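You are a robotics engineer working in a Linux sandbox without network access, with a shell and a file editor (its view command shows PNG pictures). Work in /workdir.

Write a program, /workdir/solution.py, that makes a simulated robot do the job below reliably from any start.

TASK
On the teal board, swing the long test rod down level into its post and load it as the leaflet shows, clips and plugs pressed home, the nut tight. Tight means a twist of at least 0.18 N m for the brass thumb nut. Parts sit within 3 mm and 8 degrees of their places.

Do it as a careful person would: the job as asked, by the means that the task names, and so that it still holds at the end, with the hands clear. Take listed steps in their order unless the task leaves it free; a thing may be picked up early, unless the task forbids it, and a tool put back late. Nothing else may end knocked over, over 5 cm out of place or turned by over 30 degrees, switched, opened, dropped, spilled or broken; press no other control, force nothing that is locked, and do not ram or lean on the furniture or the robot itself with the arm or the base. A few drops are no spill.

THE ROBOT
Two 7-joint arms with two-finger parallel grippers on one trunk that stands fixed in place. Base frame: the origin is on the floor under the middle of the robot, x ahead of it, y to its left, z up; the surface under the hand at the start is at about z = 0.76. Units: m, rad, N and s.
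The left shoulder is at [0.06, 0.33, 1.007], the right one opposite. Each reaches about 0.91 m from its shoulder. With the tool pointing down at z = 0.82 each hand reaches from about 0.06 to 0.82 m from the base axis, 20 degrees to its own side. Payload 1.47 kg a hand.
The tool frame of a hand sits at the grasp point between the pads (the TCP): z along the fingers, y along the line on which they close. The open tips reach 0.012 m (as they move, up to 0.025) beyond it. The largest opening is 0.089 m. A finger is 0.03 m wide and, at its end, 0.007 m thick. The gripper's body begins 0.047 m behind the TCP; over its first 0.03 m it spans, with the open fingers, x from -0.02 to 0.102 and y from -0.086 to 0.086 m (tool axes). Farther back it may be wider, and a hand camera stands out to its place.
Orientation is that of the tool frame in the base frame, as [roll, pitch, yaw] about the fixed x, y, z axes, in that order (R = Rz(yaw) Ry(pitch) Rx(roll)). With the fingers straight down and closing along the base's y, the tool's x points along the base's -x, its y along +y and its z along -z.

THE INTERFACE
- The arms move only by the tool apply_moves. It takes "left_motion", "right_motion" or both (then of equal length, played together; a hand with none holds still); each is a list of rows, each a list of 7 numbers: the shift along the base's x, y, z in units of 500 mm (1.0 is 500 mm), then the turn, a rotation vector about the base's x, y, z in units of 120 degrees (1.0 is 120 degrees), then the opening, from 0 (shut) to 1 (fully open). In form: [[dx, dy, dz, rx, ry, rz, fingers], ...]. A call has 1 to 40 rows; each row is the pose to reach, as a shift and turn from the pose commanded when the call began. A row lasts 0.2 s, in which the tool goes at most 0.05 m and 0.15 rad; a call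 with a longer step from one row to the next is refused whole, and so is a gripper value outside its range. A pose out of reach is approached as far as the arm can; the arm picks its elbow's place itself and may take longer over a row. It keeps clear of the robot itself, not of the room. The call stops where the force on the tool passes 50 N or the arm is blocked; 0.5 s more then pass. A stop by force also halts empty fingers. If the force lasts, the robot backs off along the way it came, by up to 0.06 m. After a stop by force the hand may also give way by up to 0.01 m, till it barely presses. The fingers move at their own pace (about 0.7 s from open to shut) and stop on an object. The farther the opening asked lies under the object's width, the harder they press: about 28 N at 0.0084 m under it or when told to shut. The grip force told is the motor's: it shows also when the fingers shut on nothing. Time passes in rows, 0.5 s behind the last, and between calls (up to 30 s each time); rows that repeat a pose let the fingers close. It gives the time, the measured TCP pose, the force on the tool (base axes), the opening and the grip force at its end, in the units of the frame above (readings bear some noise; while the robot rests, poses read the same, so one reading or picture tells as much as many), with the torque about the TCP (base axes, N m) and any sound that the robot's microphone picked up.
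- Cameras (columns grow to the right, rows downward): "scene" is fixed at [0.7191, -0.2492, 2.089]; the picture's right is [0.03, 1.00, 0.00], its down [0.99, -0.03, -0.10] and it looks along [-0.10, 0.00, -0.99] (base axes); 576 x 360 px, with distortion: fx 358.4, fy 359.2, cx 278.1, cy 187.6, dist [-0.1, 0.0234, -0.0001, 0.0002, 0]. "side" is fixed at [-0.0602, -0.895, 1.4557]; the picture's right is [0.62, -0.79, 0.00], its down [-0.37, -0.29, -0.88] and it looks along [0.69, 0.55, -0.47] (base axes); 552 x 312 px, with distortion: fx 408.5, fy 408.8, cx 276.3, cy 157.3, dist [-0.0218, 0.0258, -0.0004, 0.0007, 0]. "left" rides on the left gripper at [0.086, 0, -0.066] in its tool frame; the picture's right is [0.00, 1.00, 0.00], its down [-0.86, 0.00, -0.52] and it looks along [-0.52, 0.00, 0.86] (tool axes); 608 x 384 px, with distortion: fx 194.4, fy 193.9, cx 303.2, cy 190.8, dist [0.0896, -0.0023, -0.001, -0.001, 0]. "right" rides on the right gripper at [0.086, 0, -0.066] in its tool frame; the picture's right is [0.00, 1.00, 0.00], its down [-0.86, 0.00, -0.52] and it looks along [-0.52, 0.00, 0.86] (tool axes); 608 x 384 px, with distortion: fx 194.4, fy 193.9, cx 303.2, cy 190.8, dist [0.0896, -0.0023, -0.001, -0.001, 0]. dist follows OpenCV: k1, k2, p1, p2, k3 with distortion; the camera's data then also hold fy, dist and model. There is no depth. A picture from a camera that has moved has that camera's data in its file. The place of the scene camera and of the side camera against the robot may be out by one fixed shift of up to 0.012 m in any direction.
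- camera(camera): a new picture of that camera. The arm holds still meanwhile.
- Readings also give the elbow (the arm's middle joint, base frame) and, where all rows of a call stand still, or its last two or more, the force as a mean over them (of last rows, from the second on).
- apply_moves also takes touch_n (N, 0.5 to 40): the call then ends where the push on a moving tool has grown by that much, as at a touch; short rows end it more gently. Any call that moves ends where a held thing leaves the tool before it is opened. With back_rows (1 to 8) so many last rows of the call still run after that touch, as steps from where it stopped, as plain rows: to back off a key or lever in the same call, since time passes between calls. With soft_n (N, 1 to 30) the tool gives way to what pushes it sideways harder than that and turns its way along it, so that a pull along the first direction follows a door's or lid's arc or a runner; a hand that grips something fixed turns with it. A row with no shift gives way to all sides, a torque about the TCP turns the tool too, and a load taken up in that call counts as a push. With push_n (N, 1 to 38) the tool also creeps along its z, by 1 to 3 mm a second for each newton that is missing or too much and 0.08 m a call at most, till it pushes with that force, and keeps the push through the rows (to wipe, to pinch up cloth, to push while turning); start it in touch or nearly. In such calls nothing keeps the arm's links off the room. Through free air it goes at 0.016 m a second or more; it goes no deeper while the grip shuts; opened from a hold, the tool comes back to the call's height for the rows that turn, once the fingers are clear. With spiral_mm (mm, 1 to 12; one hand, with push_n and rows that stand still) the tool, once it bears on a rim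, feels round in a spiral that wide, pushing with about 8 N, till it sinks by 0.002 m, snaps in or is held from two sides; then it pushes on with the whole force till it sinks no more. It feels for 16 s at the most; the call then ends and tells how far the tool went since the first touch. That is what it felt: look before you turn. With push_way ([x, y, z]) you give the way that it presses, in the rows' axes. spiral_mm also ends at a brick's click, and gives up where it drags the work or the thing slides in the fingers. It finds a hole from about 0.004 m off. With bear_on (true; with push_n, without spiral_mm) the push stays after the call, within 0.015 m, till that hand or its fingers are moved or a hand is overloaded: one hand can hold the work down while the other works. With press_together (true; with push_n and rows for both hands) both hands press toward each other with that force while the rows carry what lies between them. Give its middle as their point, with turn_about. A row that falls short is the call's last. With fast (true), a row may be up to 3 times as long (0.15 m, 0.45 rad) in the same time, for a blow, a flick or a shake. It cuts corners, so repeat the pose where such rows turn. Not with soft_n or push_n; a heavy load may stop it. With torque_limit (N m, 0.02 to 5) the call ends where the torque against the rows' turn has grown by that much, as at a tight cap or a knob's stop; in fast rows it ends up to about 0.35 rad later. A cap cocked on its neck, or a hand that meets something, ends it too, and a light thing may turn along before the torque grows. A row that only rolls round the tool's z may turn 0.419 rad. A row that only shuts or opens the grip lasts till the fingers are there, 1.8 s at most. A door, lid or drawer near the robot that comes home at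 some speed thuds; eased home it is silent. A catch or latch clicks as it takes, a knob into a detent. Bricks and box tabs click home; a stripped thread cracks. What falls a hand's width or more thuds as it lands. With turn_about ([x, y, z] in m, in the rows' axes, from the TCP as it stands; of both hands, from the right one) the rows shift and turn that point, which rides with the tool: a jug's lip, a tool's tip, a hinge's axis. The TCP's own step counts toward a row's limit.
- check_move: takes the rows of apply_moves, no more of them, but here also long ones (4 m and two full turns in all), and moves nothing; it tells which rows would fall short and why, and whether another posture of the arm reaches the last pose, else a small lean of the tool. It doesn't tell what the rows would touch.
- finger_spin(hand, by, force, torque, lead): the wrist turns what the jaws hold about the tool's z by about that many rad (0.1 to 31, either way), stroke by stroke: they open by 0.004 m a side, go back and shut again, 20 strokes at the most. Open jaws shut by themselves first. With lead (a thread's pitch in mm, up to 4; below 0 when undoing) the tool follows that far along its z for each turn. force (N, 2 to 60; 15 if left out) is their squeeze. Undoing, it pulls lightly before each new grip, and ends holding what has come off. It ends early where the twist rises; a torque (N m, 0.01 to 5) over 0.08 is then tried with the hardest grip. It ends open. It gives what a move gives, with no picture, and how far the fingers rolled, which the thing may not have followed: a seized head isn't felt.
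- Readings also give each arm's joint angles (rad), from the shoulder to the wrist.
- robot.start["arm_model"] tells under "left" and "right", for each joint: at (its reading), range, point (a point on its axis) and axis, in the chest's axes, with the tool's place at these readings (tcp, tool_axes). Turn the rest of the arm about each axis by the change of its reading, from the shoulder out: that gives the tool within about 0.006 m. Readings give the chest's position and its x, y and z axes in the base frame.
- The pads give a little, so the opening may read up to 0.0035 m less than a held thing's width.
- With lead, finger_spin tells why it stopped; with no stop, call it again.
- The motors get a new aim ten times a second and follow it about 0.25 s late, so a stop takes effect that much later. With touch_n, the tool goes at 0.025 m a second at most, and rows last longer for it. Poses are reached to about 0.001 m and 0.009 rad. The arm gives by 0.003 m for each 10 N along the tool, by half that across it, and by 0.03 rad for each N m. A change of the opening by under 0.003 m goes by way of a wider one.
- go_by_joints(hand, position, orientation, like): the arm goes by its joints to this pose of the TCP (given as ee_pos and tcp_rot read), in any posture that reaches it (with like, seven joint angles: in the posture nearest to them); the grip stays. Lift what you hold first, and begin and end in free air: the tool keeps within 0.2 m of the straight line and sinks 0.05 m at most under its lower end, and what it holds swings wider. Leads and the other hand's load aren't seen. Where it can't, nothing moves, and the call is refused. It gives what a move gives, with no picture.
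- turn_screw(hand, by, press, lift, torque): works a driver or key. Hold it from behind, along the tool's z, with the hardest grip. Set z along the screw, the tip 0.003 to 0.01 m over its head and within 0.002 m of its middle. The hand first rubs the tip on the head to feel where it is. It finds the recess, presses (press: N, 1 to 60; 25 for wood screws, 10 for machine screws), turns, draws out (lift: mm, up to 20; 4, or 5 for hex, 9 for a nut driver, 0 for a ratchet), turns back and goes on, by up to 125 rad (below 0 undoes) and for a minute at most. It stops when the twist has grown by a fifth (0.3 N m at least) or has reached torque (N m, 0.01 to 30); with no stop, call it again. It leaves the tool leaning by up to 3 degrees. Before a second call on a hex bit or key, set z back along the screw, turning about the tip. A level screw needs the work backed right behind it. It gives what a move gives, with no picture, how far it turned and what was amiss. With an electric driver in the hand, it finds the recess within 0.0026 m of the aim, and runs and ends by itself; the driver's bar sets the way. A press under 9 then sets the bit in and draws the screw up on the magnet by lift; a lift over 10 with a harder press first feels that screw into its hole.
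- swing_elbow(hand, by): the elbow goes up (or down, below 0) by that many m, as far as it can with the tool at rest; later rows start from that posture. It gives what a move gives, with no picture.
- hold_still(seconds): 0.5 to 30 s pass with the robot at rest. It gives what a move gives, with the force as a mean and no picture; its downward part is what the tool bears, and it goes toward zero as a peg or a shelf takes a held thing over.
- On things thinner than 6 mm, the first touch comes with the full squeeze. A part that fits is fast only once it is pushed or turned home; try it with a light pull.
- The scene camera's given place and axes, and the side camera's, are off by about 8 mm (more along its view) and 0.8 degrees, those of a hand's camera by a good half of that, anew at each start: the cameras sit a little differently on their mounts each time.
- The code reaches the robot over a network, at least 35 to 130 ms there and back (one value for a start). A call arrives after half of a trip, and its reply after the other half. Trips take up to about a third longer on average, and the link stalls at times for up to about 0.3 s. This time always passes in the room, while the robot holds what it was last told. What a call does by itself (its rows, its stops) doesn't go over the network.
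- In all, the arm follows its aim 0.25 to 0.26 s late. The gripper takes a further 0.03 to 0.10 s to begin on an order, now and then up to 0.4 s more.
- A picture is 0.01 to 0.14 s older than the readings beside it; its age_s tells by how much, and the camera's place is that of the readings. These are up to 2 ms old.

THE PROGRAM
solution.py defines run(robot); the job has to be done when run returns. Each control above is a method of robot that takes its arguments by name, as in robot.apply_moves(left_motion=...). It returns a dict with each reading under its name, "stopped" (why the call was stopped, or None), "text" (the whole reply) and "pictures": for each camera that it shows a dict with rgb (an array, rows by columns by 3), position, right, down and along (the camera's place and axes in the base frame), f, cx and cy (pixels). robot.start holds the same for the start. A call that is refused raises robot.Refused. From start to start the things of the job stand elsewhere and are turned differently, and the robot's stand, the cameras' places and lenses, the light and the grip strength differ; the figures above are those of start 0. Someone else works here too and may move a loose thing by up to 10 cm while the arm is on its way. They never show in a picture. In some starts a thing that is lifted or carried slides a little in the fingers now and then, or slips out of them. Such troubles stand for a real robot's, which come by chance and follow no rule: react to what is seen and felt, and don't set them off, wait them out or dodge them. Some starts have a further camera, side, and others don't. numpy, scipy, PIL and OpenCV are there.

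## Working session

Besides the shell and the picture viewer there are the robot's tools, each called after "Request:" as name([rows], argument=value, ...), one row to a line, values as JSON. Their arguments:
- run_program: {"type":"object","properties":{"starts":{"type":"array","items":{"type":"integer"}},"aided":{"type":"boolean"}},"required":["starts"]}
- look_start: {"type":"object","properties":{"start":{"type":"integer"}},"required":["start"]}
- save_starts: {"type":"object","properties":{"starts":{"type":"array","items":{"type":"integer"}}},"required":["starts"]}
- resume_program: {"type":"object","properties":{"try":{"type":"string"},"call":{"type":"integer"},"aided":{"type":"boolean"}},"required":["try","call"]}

Start 0 reads:
time: 0.0
left_ee_pos: [0.3347, 0.2031, 1.1617]
left_tcp_rot: [-3.142, 0.0, 3.142]
left_wrist_force: [0.2, -0.6, 0.8]
left_ft_torque: [0.01, -0.01, 0.01]
left_opening: 0.0886
left_finger_force: 0.0
left_joint angles: [1.101, -0.606, -0.41, 1.96, -0.232, 1.744, -2.424]
left_elbow: [0.0179, 0.4535, 1.2733]
right_ee_pos: [0.3597, -0.1545, 1.1886]
right_tcp_rot: [3.142, 0.0, -3.141]
right_wrist_force: [-0.3, -0.7, 0.2]
right_ft_torque: [0.01, 0.01, 0.02]
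right_opening: 0.0887
right_finger_force: 0.0
right_joint angles: [1.23, -0.422, -0.485, 1.745, -0.195, 1.77, -2.4]
right_elbow: [0.0567, -0.4086, 1.2922]
chest position: [0.0001, 0.0, 1.0068]
chest axes: [[1.0, -0.0002, 0.0], [0.0002, 1.0, 0.0], [0.0, 0.0, 1.0]]
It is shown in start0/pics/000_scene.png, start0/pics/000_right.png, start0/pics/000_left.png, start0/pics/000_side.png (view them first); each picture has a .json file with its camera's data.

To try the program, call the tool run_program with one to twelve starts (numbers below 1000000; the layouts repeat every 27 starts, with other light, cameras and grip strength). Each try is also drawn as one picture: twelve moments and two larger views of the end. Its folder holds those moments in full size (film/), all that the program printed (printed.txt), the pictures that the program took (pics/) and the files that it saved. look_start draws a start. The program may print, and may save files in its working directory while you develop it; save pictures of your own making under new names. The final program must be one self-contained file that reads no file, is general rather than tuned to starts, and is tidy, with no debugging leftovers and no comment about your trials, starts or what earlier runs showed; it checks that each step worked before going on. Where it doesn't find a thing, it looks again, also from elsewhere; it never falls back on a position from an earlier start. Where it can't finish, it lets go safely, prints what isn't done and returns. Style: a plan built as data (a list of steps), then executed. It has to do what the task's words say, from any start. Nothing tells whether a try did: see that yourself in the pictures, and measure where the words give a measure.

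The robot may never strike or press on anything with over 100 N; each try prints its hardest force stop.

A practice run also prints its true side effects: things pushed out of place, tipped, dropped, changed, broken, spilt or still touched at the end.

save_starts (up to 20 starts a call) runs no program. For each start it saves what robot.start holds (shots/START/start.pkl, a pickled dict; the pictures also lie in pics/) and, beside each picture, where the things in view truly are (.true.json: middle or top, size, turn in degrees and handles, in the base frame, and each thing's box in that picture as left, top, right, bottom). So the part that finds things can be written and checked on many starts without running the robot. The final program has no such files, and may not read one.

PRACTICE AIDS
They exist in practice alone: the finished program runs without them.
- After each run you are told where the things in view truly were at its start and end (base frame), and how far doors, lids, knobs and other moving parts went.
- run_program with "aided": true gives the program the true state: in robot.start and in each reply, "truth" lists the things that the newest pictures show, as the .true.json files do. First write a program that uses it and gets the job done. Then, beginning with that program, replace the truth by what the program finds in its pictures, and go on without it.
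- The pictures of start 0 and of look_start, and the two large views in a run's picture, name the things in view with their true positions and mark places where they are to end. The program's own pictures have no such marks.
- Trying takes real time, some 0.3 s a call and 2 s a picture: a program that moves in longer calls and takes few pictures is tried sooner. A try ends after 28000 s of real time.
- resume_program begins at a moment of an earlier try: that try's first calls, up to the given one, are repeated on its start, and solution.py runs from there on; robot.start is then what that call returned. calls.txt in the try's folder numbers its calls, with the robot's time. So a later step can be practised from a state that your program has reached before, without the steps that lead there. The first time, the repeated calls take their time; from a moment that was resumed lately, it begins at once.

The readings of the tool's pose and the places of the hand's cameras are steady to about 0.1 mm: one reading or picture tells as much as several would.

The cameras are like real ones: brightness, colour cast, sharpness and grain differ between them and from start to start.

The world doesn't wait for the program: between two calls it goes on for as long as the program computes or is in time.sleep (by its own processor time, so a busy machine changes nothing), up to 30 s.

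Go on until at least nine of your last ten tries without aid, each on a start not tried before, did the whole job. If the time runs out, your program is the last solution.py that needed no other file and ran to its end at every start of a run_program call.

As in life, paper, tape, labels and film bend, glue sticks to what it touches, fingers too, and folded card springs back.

```bash
cd /workdir; ls -laR . | head -50; cat start0/pics/*.json; nproc; free -g; python3 -c "import cv2, scipy, numpy; print(cv2.__version__, scipy.__version__, numpy.__version__)"
```

```text
.:
total 16
drwxr-xr-x  4 agent agent 4096 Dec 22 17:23 .
drwxr-xr-x 22 root  root  4096 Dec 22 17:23 ..
drwxr-xr-x  2 agent agent 4096 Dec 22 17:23 pics
drwxr-xr-x  3 agent agent 4096 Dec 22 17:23 start0

./pics:
total 8
drwxr-xr-x 2 agent agent 4096 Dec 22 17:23 .
drwxr-xr-x 4 agent agent 4096 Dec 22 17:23 ..

./start0:
total 12
drwxr-xr-x 3 agent agent 4096 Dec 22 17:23 .
drwxr-xr-x 4 agent agent 4096 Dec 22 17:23 ..
drwxr-xr-x 2 agent agent 4096 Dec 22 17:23 pics

./start0/pics:
total 1120
drwxr-xr-x 2 agent agent   4096 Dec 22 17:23 .
drwxr-xr-x 3 agent agent   4096 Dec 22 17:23 ..
-rw-r--r-- 1 agent agent    270 Jan  1  1970 000_left.json
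-rw-r--r-- 1 agent agent 286732 Jan  1  1970 000_left.png
-rw-r--r-- 1 agent agent    274 Jan  1  1970 000_right.json
-rw-r--r-- 1 agent agent 295358 Jan  1  1970 000_right.png
-rw-r--r-- 1 agent agent    272 Jan  1  1970 000_scene.json
-rw-r--r-- 1 agent agent 284490 Jan  1  1970 000_scene.png
-rw-r--r-- 1 agent agent    278 Jan  1  1970 000_side.json
-rw-r--r-- 1 agent agent 243564 Jan  1  1970 000_side.png
{"position": [0.2481, 0.2028, 1.228], "right": [0.0, 1.0, -0.0002], "down": [0.8552, 0.0001, 0.5183], "along": [0.5183, -0.0002, -0.8552], "f": 194.4, "cx": 303.2, "cy": 190.8, "fy": 193.9, "dist": [0.0896, -0.0023, -0.001, -0.001, 0], "model": "radial", "age_s": 0.113}{"position": [0.2729, -0.1549, 1.2538], "right": [-0.0002, 1.0, 0.0001], "down": [0.8555, 0.0001, 0.5178], "along": [0.5178, 0.0003, -0.8555], "f": 194.4, "cx": 303.2, "cy": 190.8, "fy": 193.9, "dist": [0.0896, -0.0023, -0.001, -0.001, 0], "model": "radial", "age_s": 0.129}{"position": [0.7191, -0.2492, 2.089], "right": [0.0297, 0.9996, 0.0], "down": [0.9943, -0.0296, -0.1023], "along": [-0.1022, 0.003, -0.9948], "f": 358.4, "cx": 278.1, "cy": 187.6, "fy": 359.2, "dist": [-0.1, 0.0234, -0.0001, 0.0002, 0], "model": "radial", "age_s": 0.116}{"position": [-0.0602, -0.895, 1.4557], "right": [0.6191, -0.7853, 0.0], "down": [-0.3687, -0.2906, -0.8829], "along": [0.6934, 0.5466, -0.4695], "f": 408.5, "cx": 276.3, "cy": 157.3, "fy": 408.8, "dist": [-0.0218, 0.0258, -0.0004, 0.0007, 0], "model": "radial", "age_s": 0.105}2
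               total        used        free      shared  buff/cache   available
Mem:               3           0           3           0           0           3
Swap:              0           0           0
4.12.0 1.16.1 2.3.5
```

View /workdir/start0/pics/000_scene.png

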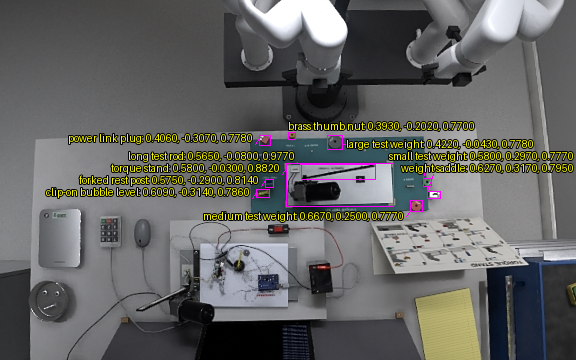

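View /workdir/start0/pics/000_right.png

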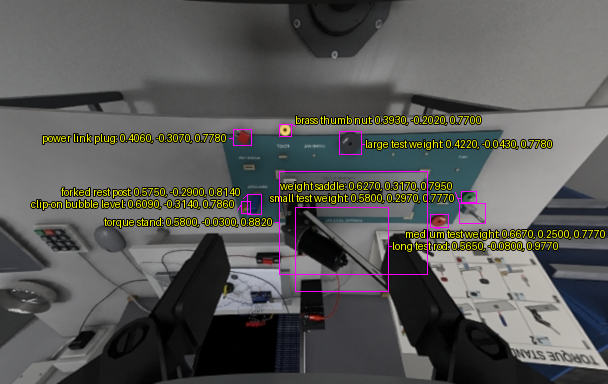

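View /workdir/start0/pics/000_left.png

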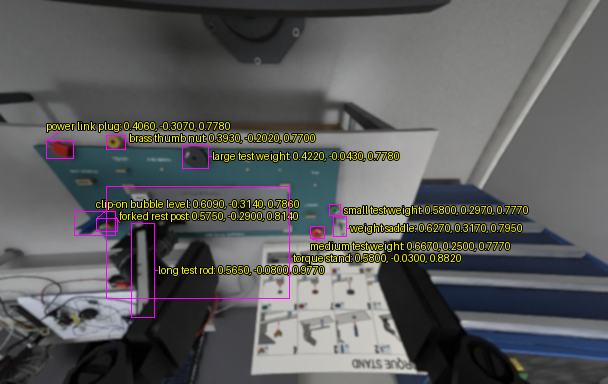

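View /workdir/start0/pics/000_side.png

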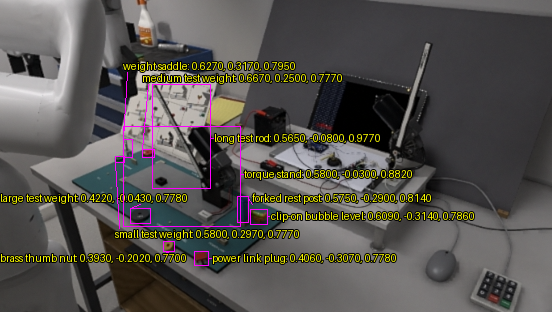

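Request:
save_starts(starts=[0,1,2,3,4,5,6,7,8,9,10,11,12,13,14,15,16,17,18,19])

```text
shots/0: start.pkl, pics/000_scene.true.json, pics/000_right.true.json, pics/000_left.true.json, pics/000_side.true.json
shots/1: start.pkl, pics/000_scene.true.json, pics/000_right.true.json, pics/000_left.true.json, pics/000_side.true.json
shots/2: start.pkl, pics/000_scene.true.json, pics/000_right.true.json, pics/000_left.true.json, pics/000_side.true.json
shots/3: start.pkl, pics/000_scene.true.json, pics/000_right.true.json, pics/000_left.true.json, pics/000_side.true.json
shots/4: start.pkl, pics/000_scene.true.json, pics/000_right.true.json, pics/000_left.true.json, pics/000_side.true.json
shots/5: start.pkl, pics/000_scene.true.json, pics/000_right.true.json, pics/000_left.true.json, pics/000_side.true.json
shots/6: start.pkl, pics/000_scene.true.json, pics/000_right.true.json, pics/000_left.true.json, pics/000_side.true.json
shots/7: start.pkl, pics/000_scene.true.json, pics/000_right.true.json, pics/000_left.true.json, pics/000_side.true.json
shots/8: start.pkl, pics/000_scene.true.json, pics/000_right.true.json, pics/000_left.true.json, pics/000_side.true.json
shots/9: start.pkl, pics/000_scene.true.json, pics/000_right.true.json, pics/000_left.true.json, pics/000_side.true.json
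shots/10: start.pkl, pics/000_scene.true.json, pics/000_right.true.json, pics/000_left.true.json, pics/000_side.true.json
shots/11: start.pkl, pics/000_scene.true.json, pics/000_right.true.json, pics/000_left.true.json, pics/000_side.true.json
shots/12: start.pkl, pics/000_scene.true.json, pics/000_right.true.json, pics/000_left.true.json, pics/000_side.true.json
shots/13: start.pkl, pics/000_scene.true.json, pics/000_right.true.json, pics/000_left.true.json, pics/000_side.true.json
shots/14: start.pkl, pics/000_scene.true.json, pics/000_right.true.json, pics/000_left.true.json, pics/000_side.true.json
shots/15: start.pkl, pics/000_scene.true.json, pics/000_right.true.json, pics/000_left.true.json, pics/000_side.true.json
shots/16: start.pkl, pics/000_scene.true.json, pics/000_right.true.json, pics/000_left.true.json, pics/000_side.true.json
shots/17: start.pkl, pics/000_scene.true.json, pics/000_right.true.json, pics/000_left.true.json, pics/000_side.true.json
shots/18: start.pkl, pics/000_scene.true.json, pics/000_right.true.json, pics/000_left.true.json, pics/000_side.true.json
shots/19: start.pkl, pics/000_scene.true.json, pics/000_right.true.json, pics/000_left.true.json, pics/000_side.true.json
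```

Request:
save_starts(starts=[20,21,22,23,24,25,26,27,28,29,30,31,32,33,34,35,36,37,38,39])

```text
shots/20: start.pkl, pics/000_scene.true.json, pics/000_right.true.json, pics/000_left.true.json, pics/000_side.true.json
shots/21: start.pkl, pics/000_scene.true.json, pics/000_right.true.json, pics/000_left.true.json, pics/000_side.true.json
shots/22: start.pkl, pics/000_scene.true.json, pics/000_right.true.json, pics/000_left.true.json, pics/000_side.true.json
shots/23: start.pkl, pics/000_scene.true.json, pics/000_right.true.json, pics/000_left.true.json, pics/000_side.true.json
shots/24: start.pkl, pics/000_scene.true.json, pics/000_right.true.json, pics/000_left.true.json, pics/000_side.true.json
shots/25: start.pkl, pics/000_scene.true.json, pics/000_right.true.json, pics/000_left.true.json, pics/000_side.true.json
shots/26: start.pkl, pics/000_scene.true.json, pics/000_right.true.json, pics/000_left.true.json, pics/000_side.true.json
shots/27: start.pkl, pics/000_scene.true.json, pics/000_right.true.json, pics/000_left.true.json, pics/000_side.true.json
shots/28: start.pkl, pics/000_scene.true.json, pics/000_right.true.json, pics/000_left.true.json, pics/000_side.true.json
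shots/29: start.pkl, pics/000_scene.true.json, pics/000_right.true.json, pics/000_left.true.json, pics/000_side.true.json
shots/30: start.pkl, pics/000_scene.true.json, pics/000_right.true.json, pics/000_left.true.json, pics/000_side.true.json
shots/31: start.pkl, pics/000_scene.true.json, pics/000_right.true.json, pics/000_left.true.json, pics/000_side.true.json
shots/32: start.pkl, pics/000_scene.true.json, pics/000_right.true.json, pics/000_left.true.json, pics/000_side.true.json
shots/33: start.pkl, pics/000_scene.true.json, pics/000_right.true.json, pics/000_left.true.json, pics/000_side.true.json
shots/34: start.pkl, pics/000_scene.true.json, pics/000_right.true.json, pics/000_left.true.json, pics/000_side.true.json
shots/35: start.pkl, pics/000_scene.true.json, pics/000_right.true.json, pics/000_left.true.json, pics/000_side.true.json
shots/36: start.pkl, pics/000_scene.true.json, pics/000_right.true.json, pics/000_left.true.json, pics/000_side.true.json
shots/37: start.pkl, pics/000_scene.true.json, pics/000_right.true.json, pics/000_left.true.json, pics/000_side.true.json
shots/38: start.pkl, pics/000_scene.true.json, pics/000_right.true.json, pics/000_left.true.json, pics/000_side.true.json
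shots/39: start.pkl, pics/000_scene.true.json, pics/000_right.true.json, pics/000_left.true.json, pics/000_side.true.json
```

```bash
cd /workdir; ls -R shots/0; cat shots/0/pics/000_scene.true.json; python3 -c "
import pickle
d=pickle.load(open('shots/0/start.pkl','rb'))
for k,v in d.items():
    if k=='pictures':
        for c,p in v.items(): print(c,{a:(b if a!='rgb' else b.shape) for a,b in p.items()})
    else: print(k,repr(v))
"
```

```text
shots/0:
pics
start.pkl

shots/0/pics:
000_left.json
000_left.png
000_left.true.json
000_right.json
000_right.png
000_right.true.json
000_scene.json
000_scene.png
000_scene.true.json
000_side.json
000_side.png
000_side.true.json
{"time_s": 0.0, "things": [{"name": "large test weight", "centre": [0.422, -0.043, 0.778], "size": [0.05, 0.05, 0.012], "yaw": -34.0, "tilt": 0, "foot_top_z": [0.772, 0.784], "box": [327, 135, 342, 149]}, {"name": "medium test weight", "centre": [0.667, 0.25, 0.777], "size": [0.039, 0.039, 0.011], "yaw": -117.0, "tilt": 0, "foot_top_z": [0.772, 0.783], "box": [410, 200, 422, 211]}, {"name": "small test weight", "centre": [0.58, 0.297, 0.777], "size": [0.029, 0.029, 0.01], "yaw": 148.0, "tilt": 0, "foot_top_z": [0.772, 0.782], "box": [423, 178, 431, 186]}, {"name": "forked rest post", "centre": [0.575, -0.29, 0.814], "size": [0.022, 0.018, 0.081], "yaw": -90.0, "tilt": 0, "foot_top_z": [0.773, 0.854], "box": [265, 179, 273, 187]}, {"name": "weight saddle", "centre": [0.627, 0.317, 0.795], "size": [0.028, 0.022, 0.069], "yaw": -97.0, "tilt": 0, "foot_top_z": [0.76, 0.829], "box": [427, 191, 440, 198]}, {"name": "brass thumb nut", "centre": [0.393, -0.202, 0.77], "size": [0.025, 0.025, 0.014], "yaw": -124.0, "tilt": 25, "foot_top_z": [0.756, 0.784], "box": [288, 132, 295, 139]}, {"name": "clip-on bubble level",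 "centre": [0.609, -0.314, 0.786], "size": [0.044, 0.016, 0.029], "yaw": -77.0, "tilt": 0, "foot_top_z": [0.772, 0.801], "box": [256, 189, 269, 197]}, {"name": "power link plug", "centre": [0.406, -0.307, 0.778], "size": [0.028, 0.013, 0.036], "yaw": 150.0, "tilt": 90, "foot_top_z": [0.772, 0.785], "box": [259, 135, 270, 145]}, {"name": "long test rod", "centre": [0.565, -0.08, 0.977], "handles": [[0.565, -0.058, 1.008]], "moves": "turns", "axis": [1.0, 0.0, 0.0], "pivot": [0.565, -0.165, 0.857], "now": 54.8, "shut_open": [0.0, 55.0], "box": [301, 164, 375, 179]}, {"name": "torque stand", "centre": [0.58, -0.03, 0.882], "size": [0.39, 0.15, 0.219], "yaw": -90.0, "tilt": 0, "foot_top_z": [0.772, 0.991], "box": [286, 163, 393, 206]}]}stopped None
text 'time: 0.0\nleft_ee_pos: [0.3347, 0.2031, 1.1617]\nleft_tcp_rot: [-3.142, 0.0, 3.142]\nleft_wrist_force: [0.2, -0.6, 0.8]\nleft_ft_torque: [0.01, -0.01, 0.01]\nleft_opening: 0.0886\nleft_finger_force: 0.0\nleft_joint angles: [1.101, -0.606, -0.41, 1.96, -0.232, 1.744, -2.424]\nleft_elbow: [0.0179, 0.4535, 1.2733]\nright_ee_pos: [0.3597, -0.1545, 1.1886]\nright_tcp_rot: [3.142, 0.0, -3.141]\nright_wrist_force: [-0.3, -0.7, 0.2]\nright_ft_torque: [0.01, 0.01, 0.02]\nright_opening: 0.0887\nright_finger_force: 0.0\nright_joint angles: [1.23, -0.422, -0.485, 1.745, -0.195, 1.77, -2.4]\nright_elbow: [0.0567, -0.4086, 1.2922]\nchest position: [0.0001, 0.0, 1.0068]\nchest axes: [[1.0, -0.0002, 0.0], [0.0002, 1.0, 0.0], [0.0, 0.0, 1.0]]'
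time 0.0
left_ee_pos [0.3347, 0.2031, 1.1617]
left_tcp_rot [-3.142, 0.0, 3.142]
left_wrist_force [0.2, -0.6, 0.8]
left_ft_torque [0.01, -0.01, 0.01]
left_opening 0.0886
left_finger_force 0.0
left_joint angles [1.101, -0.606, -0.41, 1.96, -0.232, 1.744, -2.424]
left_elbow [0.0179, 0.4535, 1.2733]
right_ee_pos [0.3597, -0.1545, 1.1886]
right_tcp_rot [3.142, 0.0, -3.141]
right_wrist_force [-0.3, -0.7, 0.2]
right_ft_torque [0.01, 0.01, 0.02]
right_opening 0.0887
right_finger_force 0.0
right_joint angles [1.23, -0.422, -0.485, 1.745, -0.195, 1.77, -2.4]
right_elbow [0.0567, -0.4086, 1.2922]
chest position [0.0001, 0.0, 1.0068]
chest axes [[1.0, -0.0002, 0.0], [0.0002, 1.0, 0.0], [0.0, 0.0, 1.0]]
scene {'position': array([ 0.7191, -0.2492,  2.089 ]), 'right': array([0.0297, 0.9996, 0.    ]), 'down': array([ 0.9943, -0.0296, -0.1023]), 'along': array([-0.1022,  0.003 , -0.9948]), 'f': 358.4, 'cx': 278.1, 'cy': 187.6, 'fy': 359.2, 'dist': array([-0.1   ,  0.0234, -0.0001,  0.0002,  0.    ]), 'model': 'radial', 'age_s': 0.116, 'rgb': (360, 576, 3)}
right {'position': array([ 0.2729, -0.1549,  1.2538]), 'right': array([-2.e-04,  1.e+00,  1.e-04]), 'down': array([8.555e-01, 1.000e-04, 5.178e-01]), 'along': array([ 5.178e-01,  3.000e-04, -8.555e-01]), 'f': 194.4, 'cx': 303.2, 'cy': 190.8, 'fy': 193.9, 'dist': array([ 0.0896, -0.0023, -0.001 , -0.001 ,  0.    ]), 'model': 'radial', 'age_s': 0.129, 'rgb': (384, 608, 3)}
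left {'position': array([0.2481, 0.2028, 1.228 ]), 'right': array([ 0.e+00,  1.e+00, -2.e-04]), 'down': array([8.552e-01, 1.000e-04, 5.183e-01]), 'along': array([ 5.183e-01, -2.000e-04, -8.552e-01]), 'f': 194.4, 'cx': 303.2, 'cy': 190.8, 'fy': 193.9, 'dist': array([ 0.0896, -0.0023, -0.001 , -0.001 ,  0.    ]), 'model': 'radial', 'age_s': 0.113, 'rgb': (384, 608, 3)}
side {'position': array([-0.0602, -0.895 ,  1.4557]), 'right': array([ 0.6191, -0.7853,  0.    ]), 'down': array([-0.3687, -0.2906, -0.8829]), 'along': array([ 0.6934,  0.5466, -0.4695]), 'f': 408.5, 'cx': 276.3, 'cy': 157.3, 'fy': 408.8, 'dist': array([-0.0218,  0.0258, -0.0004,  0.0007,  0.    ]), 'model': 'radial', 'age_s': 0.105, 'rgb': (312, 552, 3)}
arm_model {'left': {'at': [1.10095, -0.6058, -0.41033, 1.95966, -0.23265, 1.74323, -2.42496], 'range': [[-3.05433, 3.05433], [-2.02458, 2.05949], [-3.05433, 3.05433], [-0.05236, 3.15905], [-3.05433, 3.05433], [-1.65806, 3.10669], [-3.05433, 3.05433]], 'point': [[0.06, 0.33, 0.0], [0.06, 0.33, 0.0], [-0.0155, 0.4788, 0.2409], [0.021, 0.453, 0.2683], [0.2774, 0.2532, 0.4013], [0.2774, 0.2532, 0.4013], [0.3347, 0.2033, 0.3043]], 'axis': [[0.0, 0.0, -1.0], [0.8916, 0.4527, 0.0], [0.2578, -0.5077, -0.822], [0.6692, 0.7075, -0.2271], [-0.7426, 0.6474, -0.1716], [0.6571, 0.7538, 0.0], [0.0, 0.0, 1.0]], 'slides': [False, False, False, False, False, False, False], 'tcp': [0.3347, 0.2033, 0.1545], 'tool_axes': [[-1.0, 0.0003, 0.0], [0.0003, 1.0, 0.0], [0.0, 0.0, -1.0]]}, 'right': {'at': [1.23011, -0.4222, -0.48573, 1.7462, -0.19618, 1.76976, -2.39948], 'range': [[-3.05433, 3.05433], [-2.02458, 2.05949], [-3.05433, 3.05433], [-0.05236, 3.15905], [-3.05433, 3.05433], [-1.65806, 3.10669], [-3.05433, 3.05433]], 'point': [[0.06, -0.33, 0.0], [0.06, -0.33, 0.0], [0.0199, -0.4432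, 0.2673], [0.0571, -0.4114, 0.2863], [0.3037, -0.2059, 0.4285], [0.3037, -0.2059, 0.4285], [0.3598, -0.1545, 0.3315]], 'axis': [[0.0, 0.0, 1.0], [-0.9425, 0.3342, 0.0], [-0.1369, -0.3862, 0.9122], [-0.6912, 0.6969, 0.1913], [0.7226, 0.6624, 0.1978], [-0.6758, 0.7371, 0.0003], [-0.0001, 0.0003, -1.0]], 'slides': [False, False, False, False, False, False, False], 'tcp': [0.3597, -0.1544, 0.1817], 'tool_axes': [[-1.0, 0.0, 0.0001], [0.0, 1.0, 0.0003], [-0.0001, 0.0003, -1.0]]}}
```

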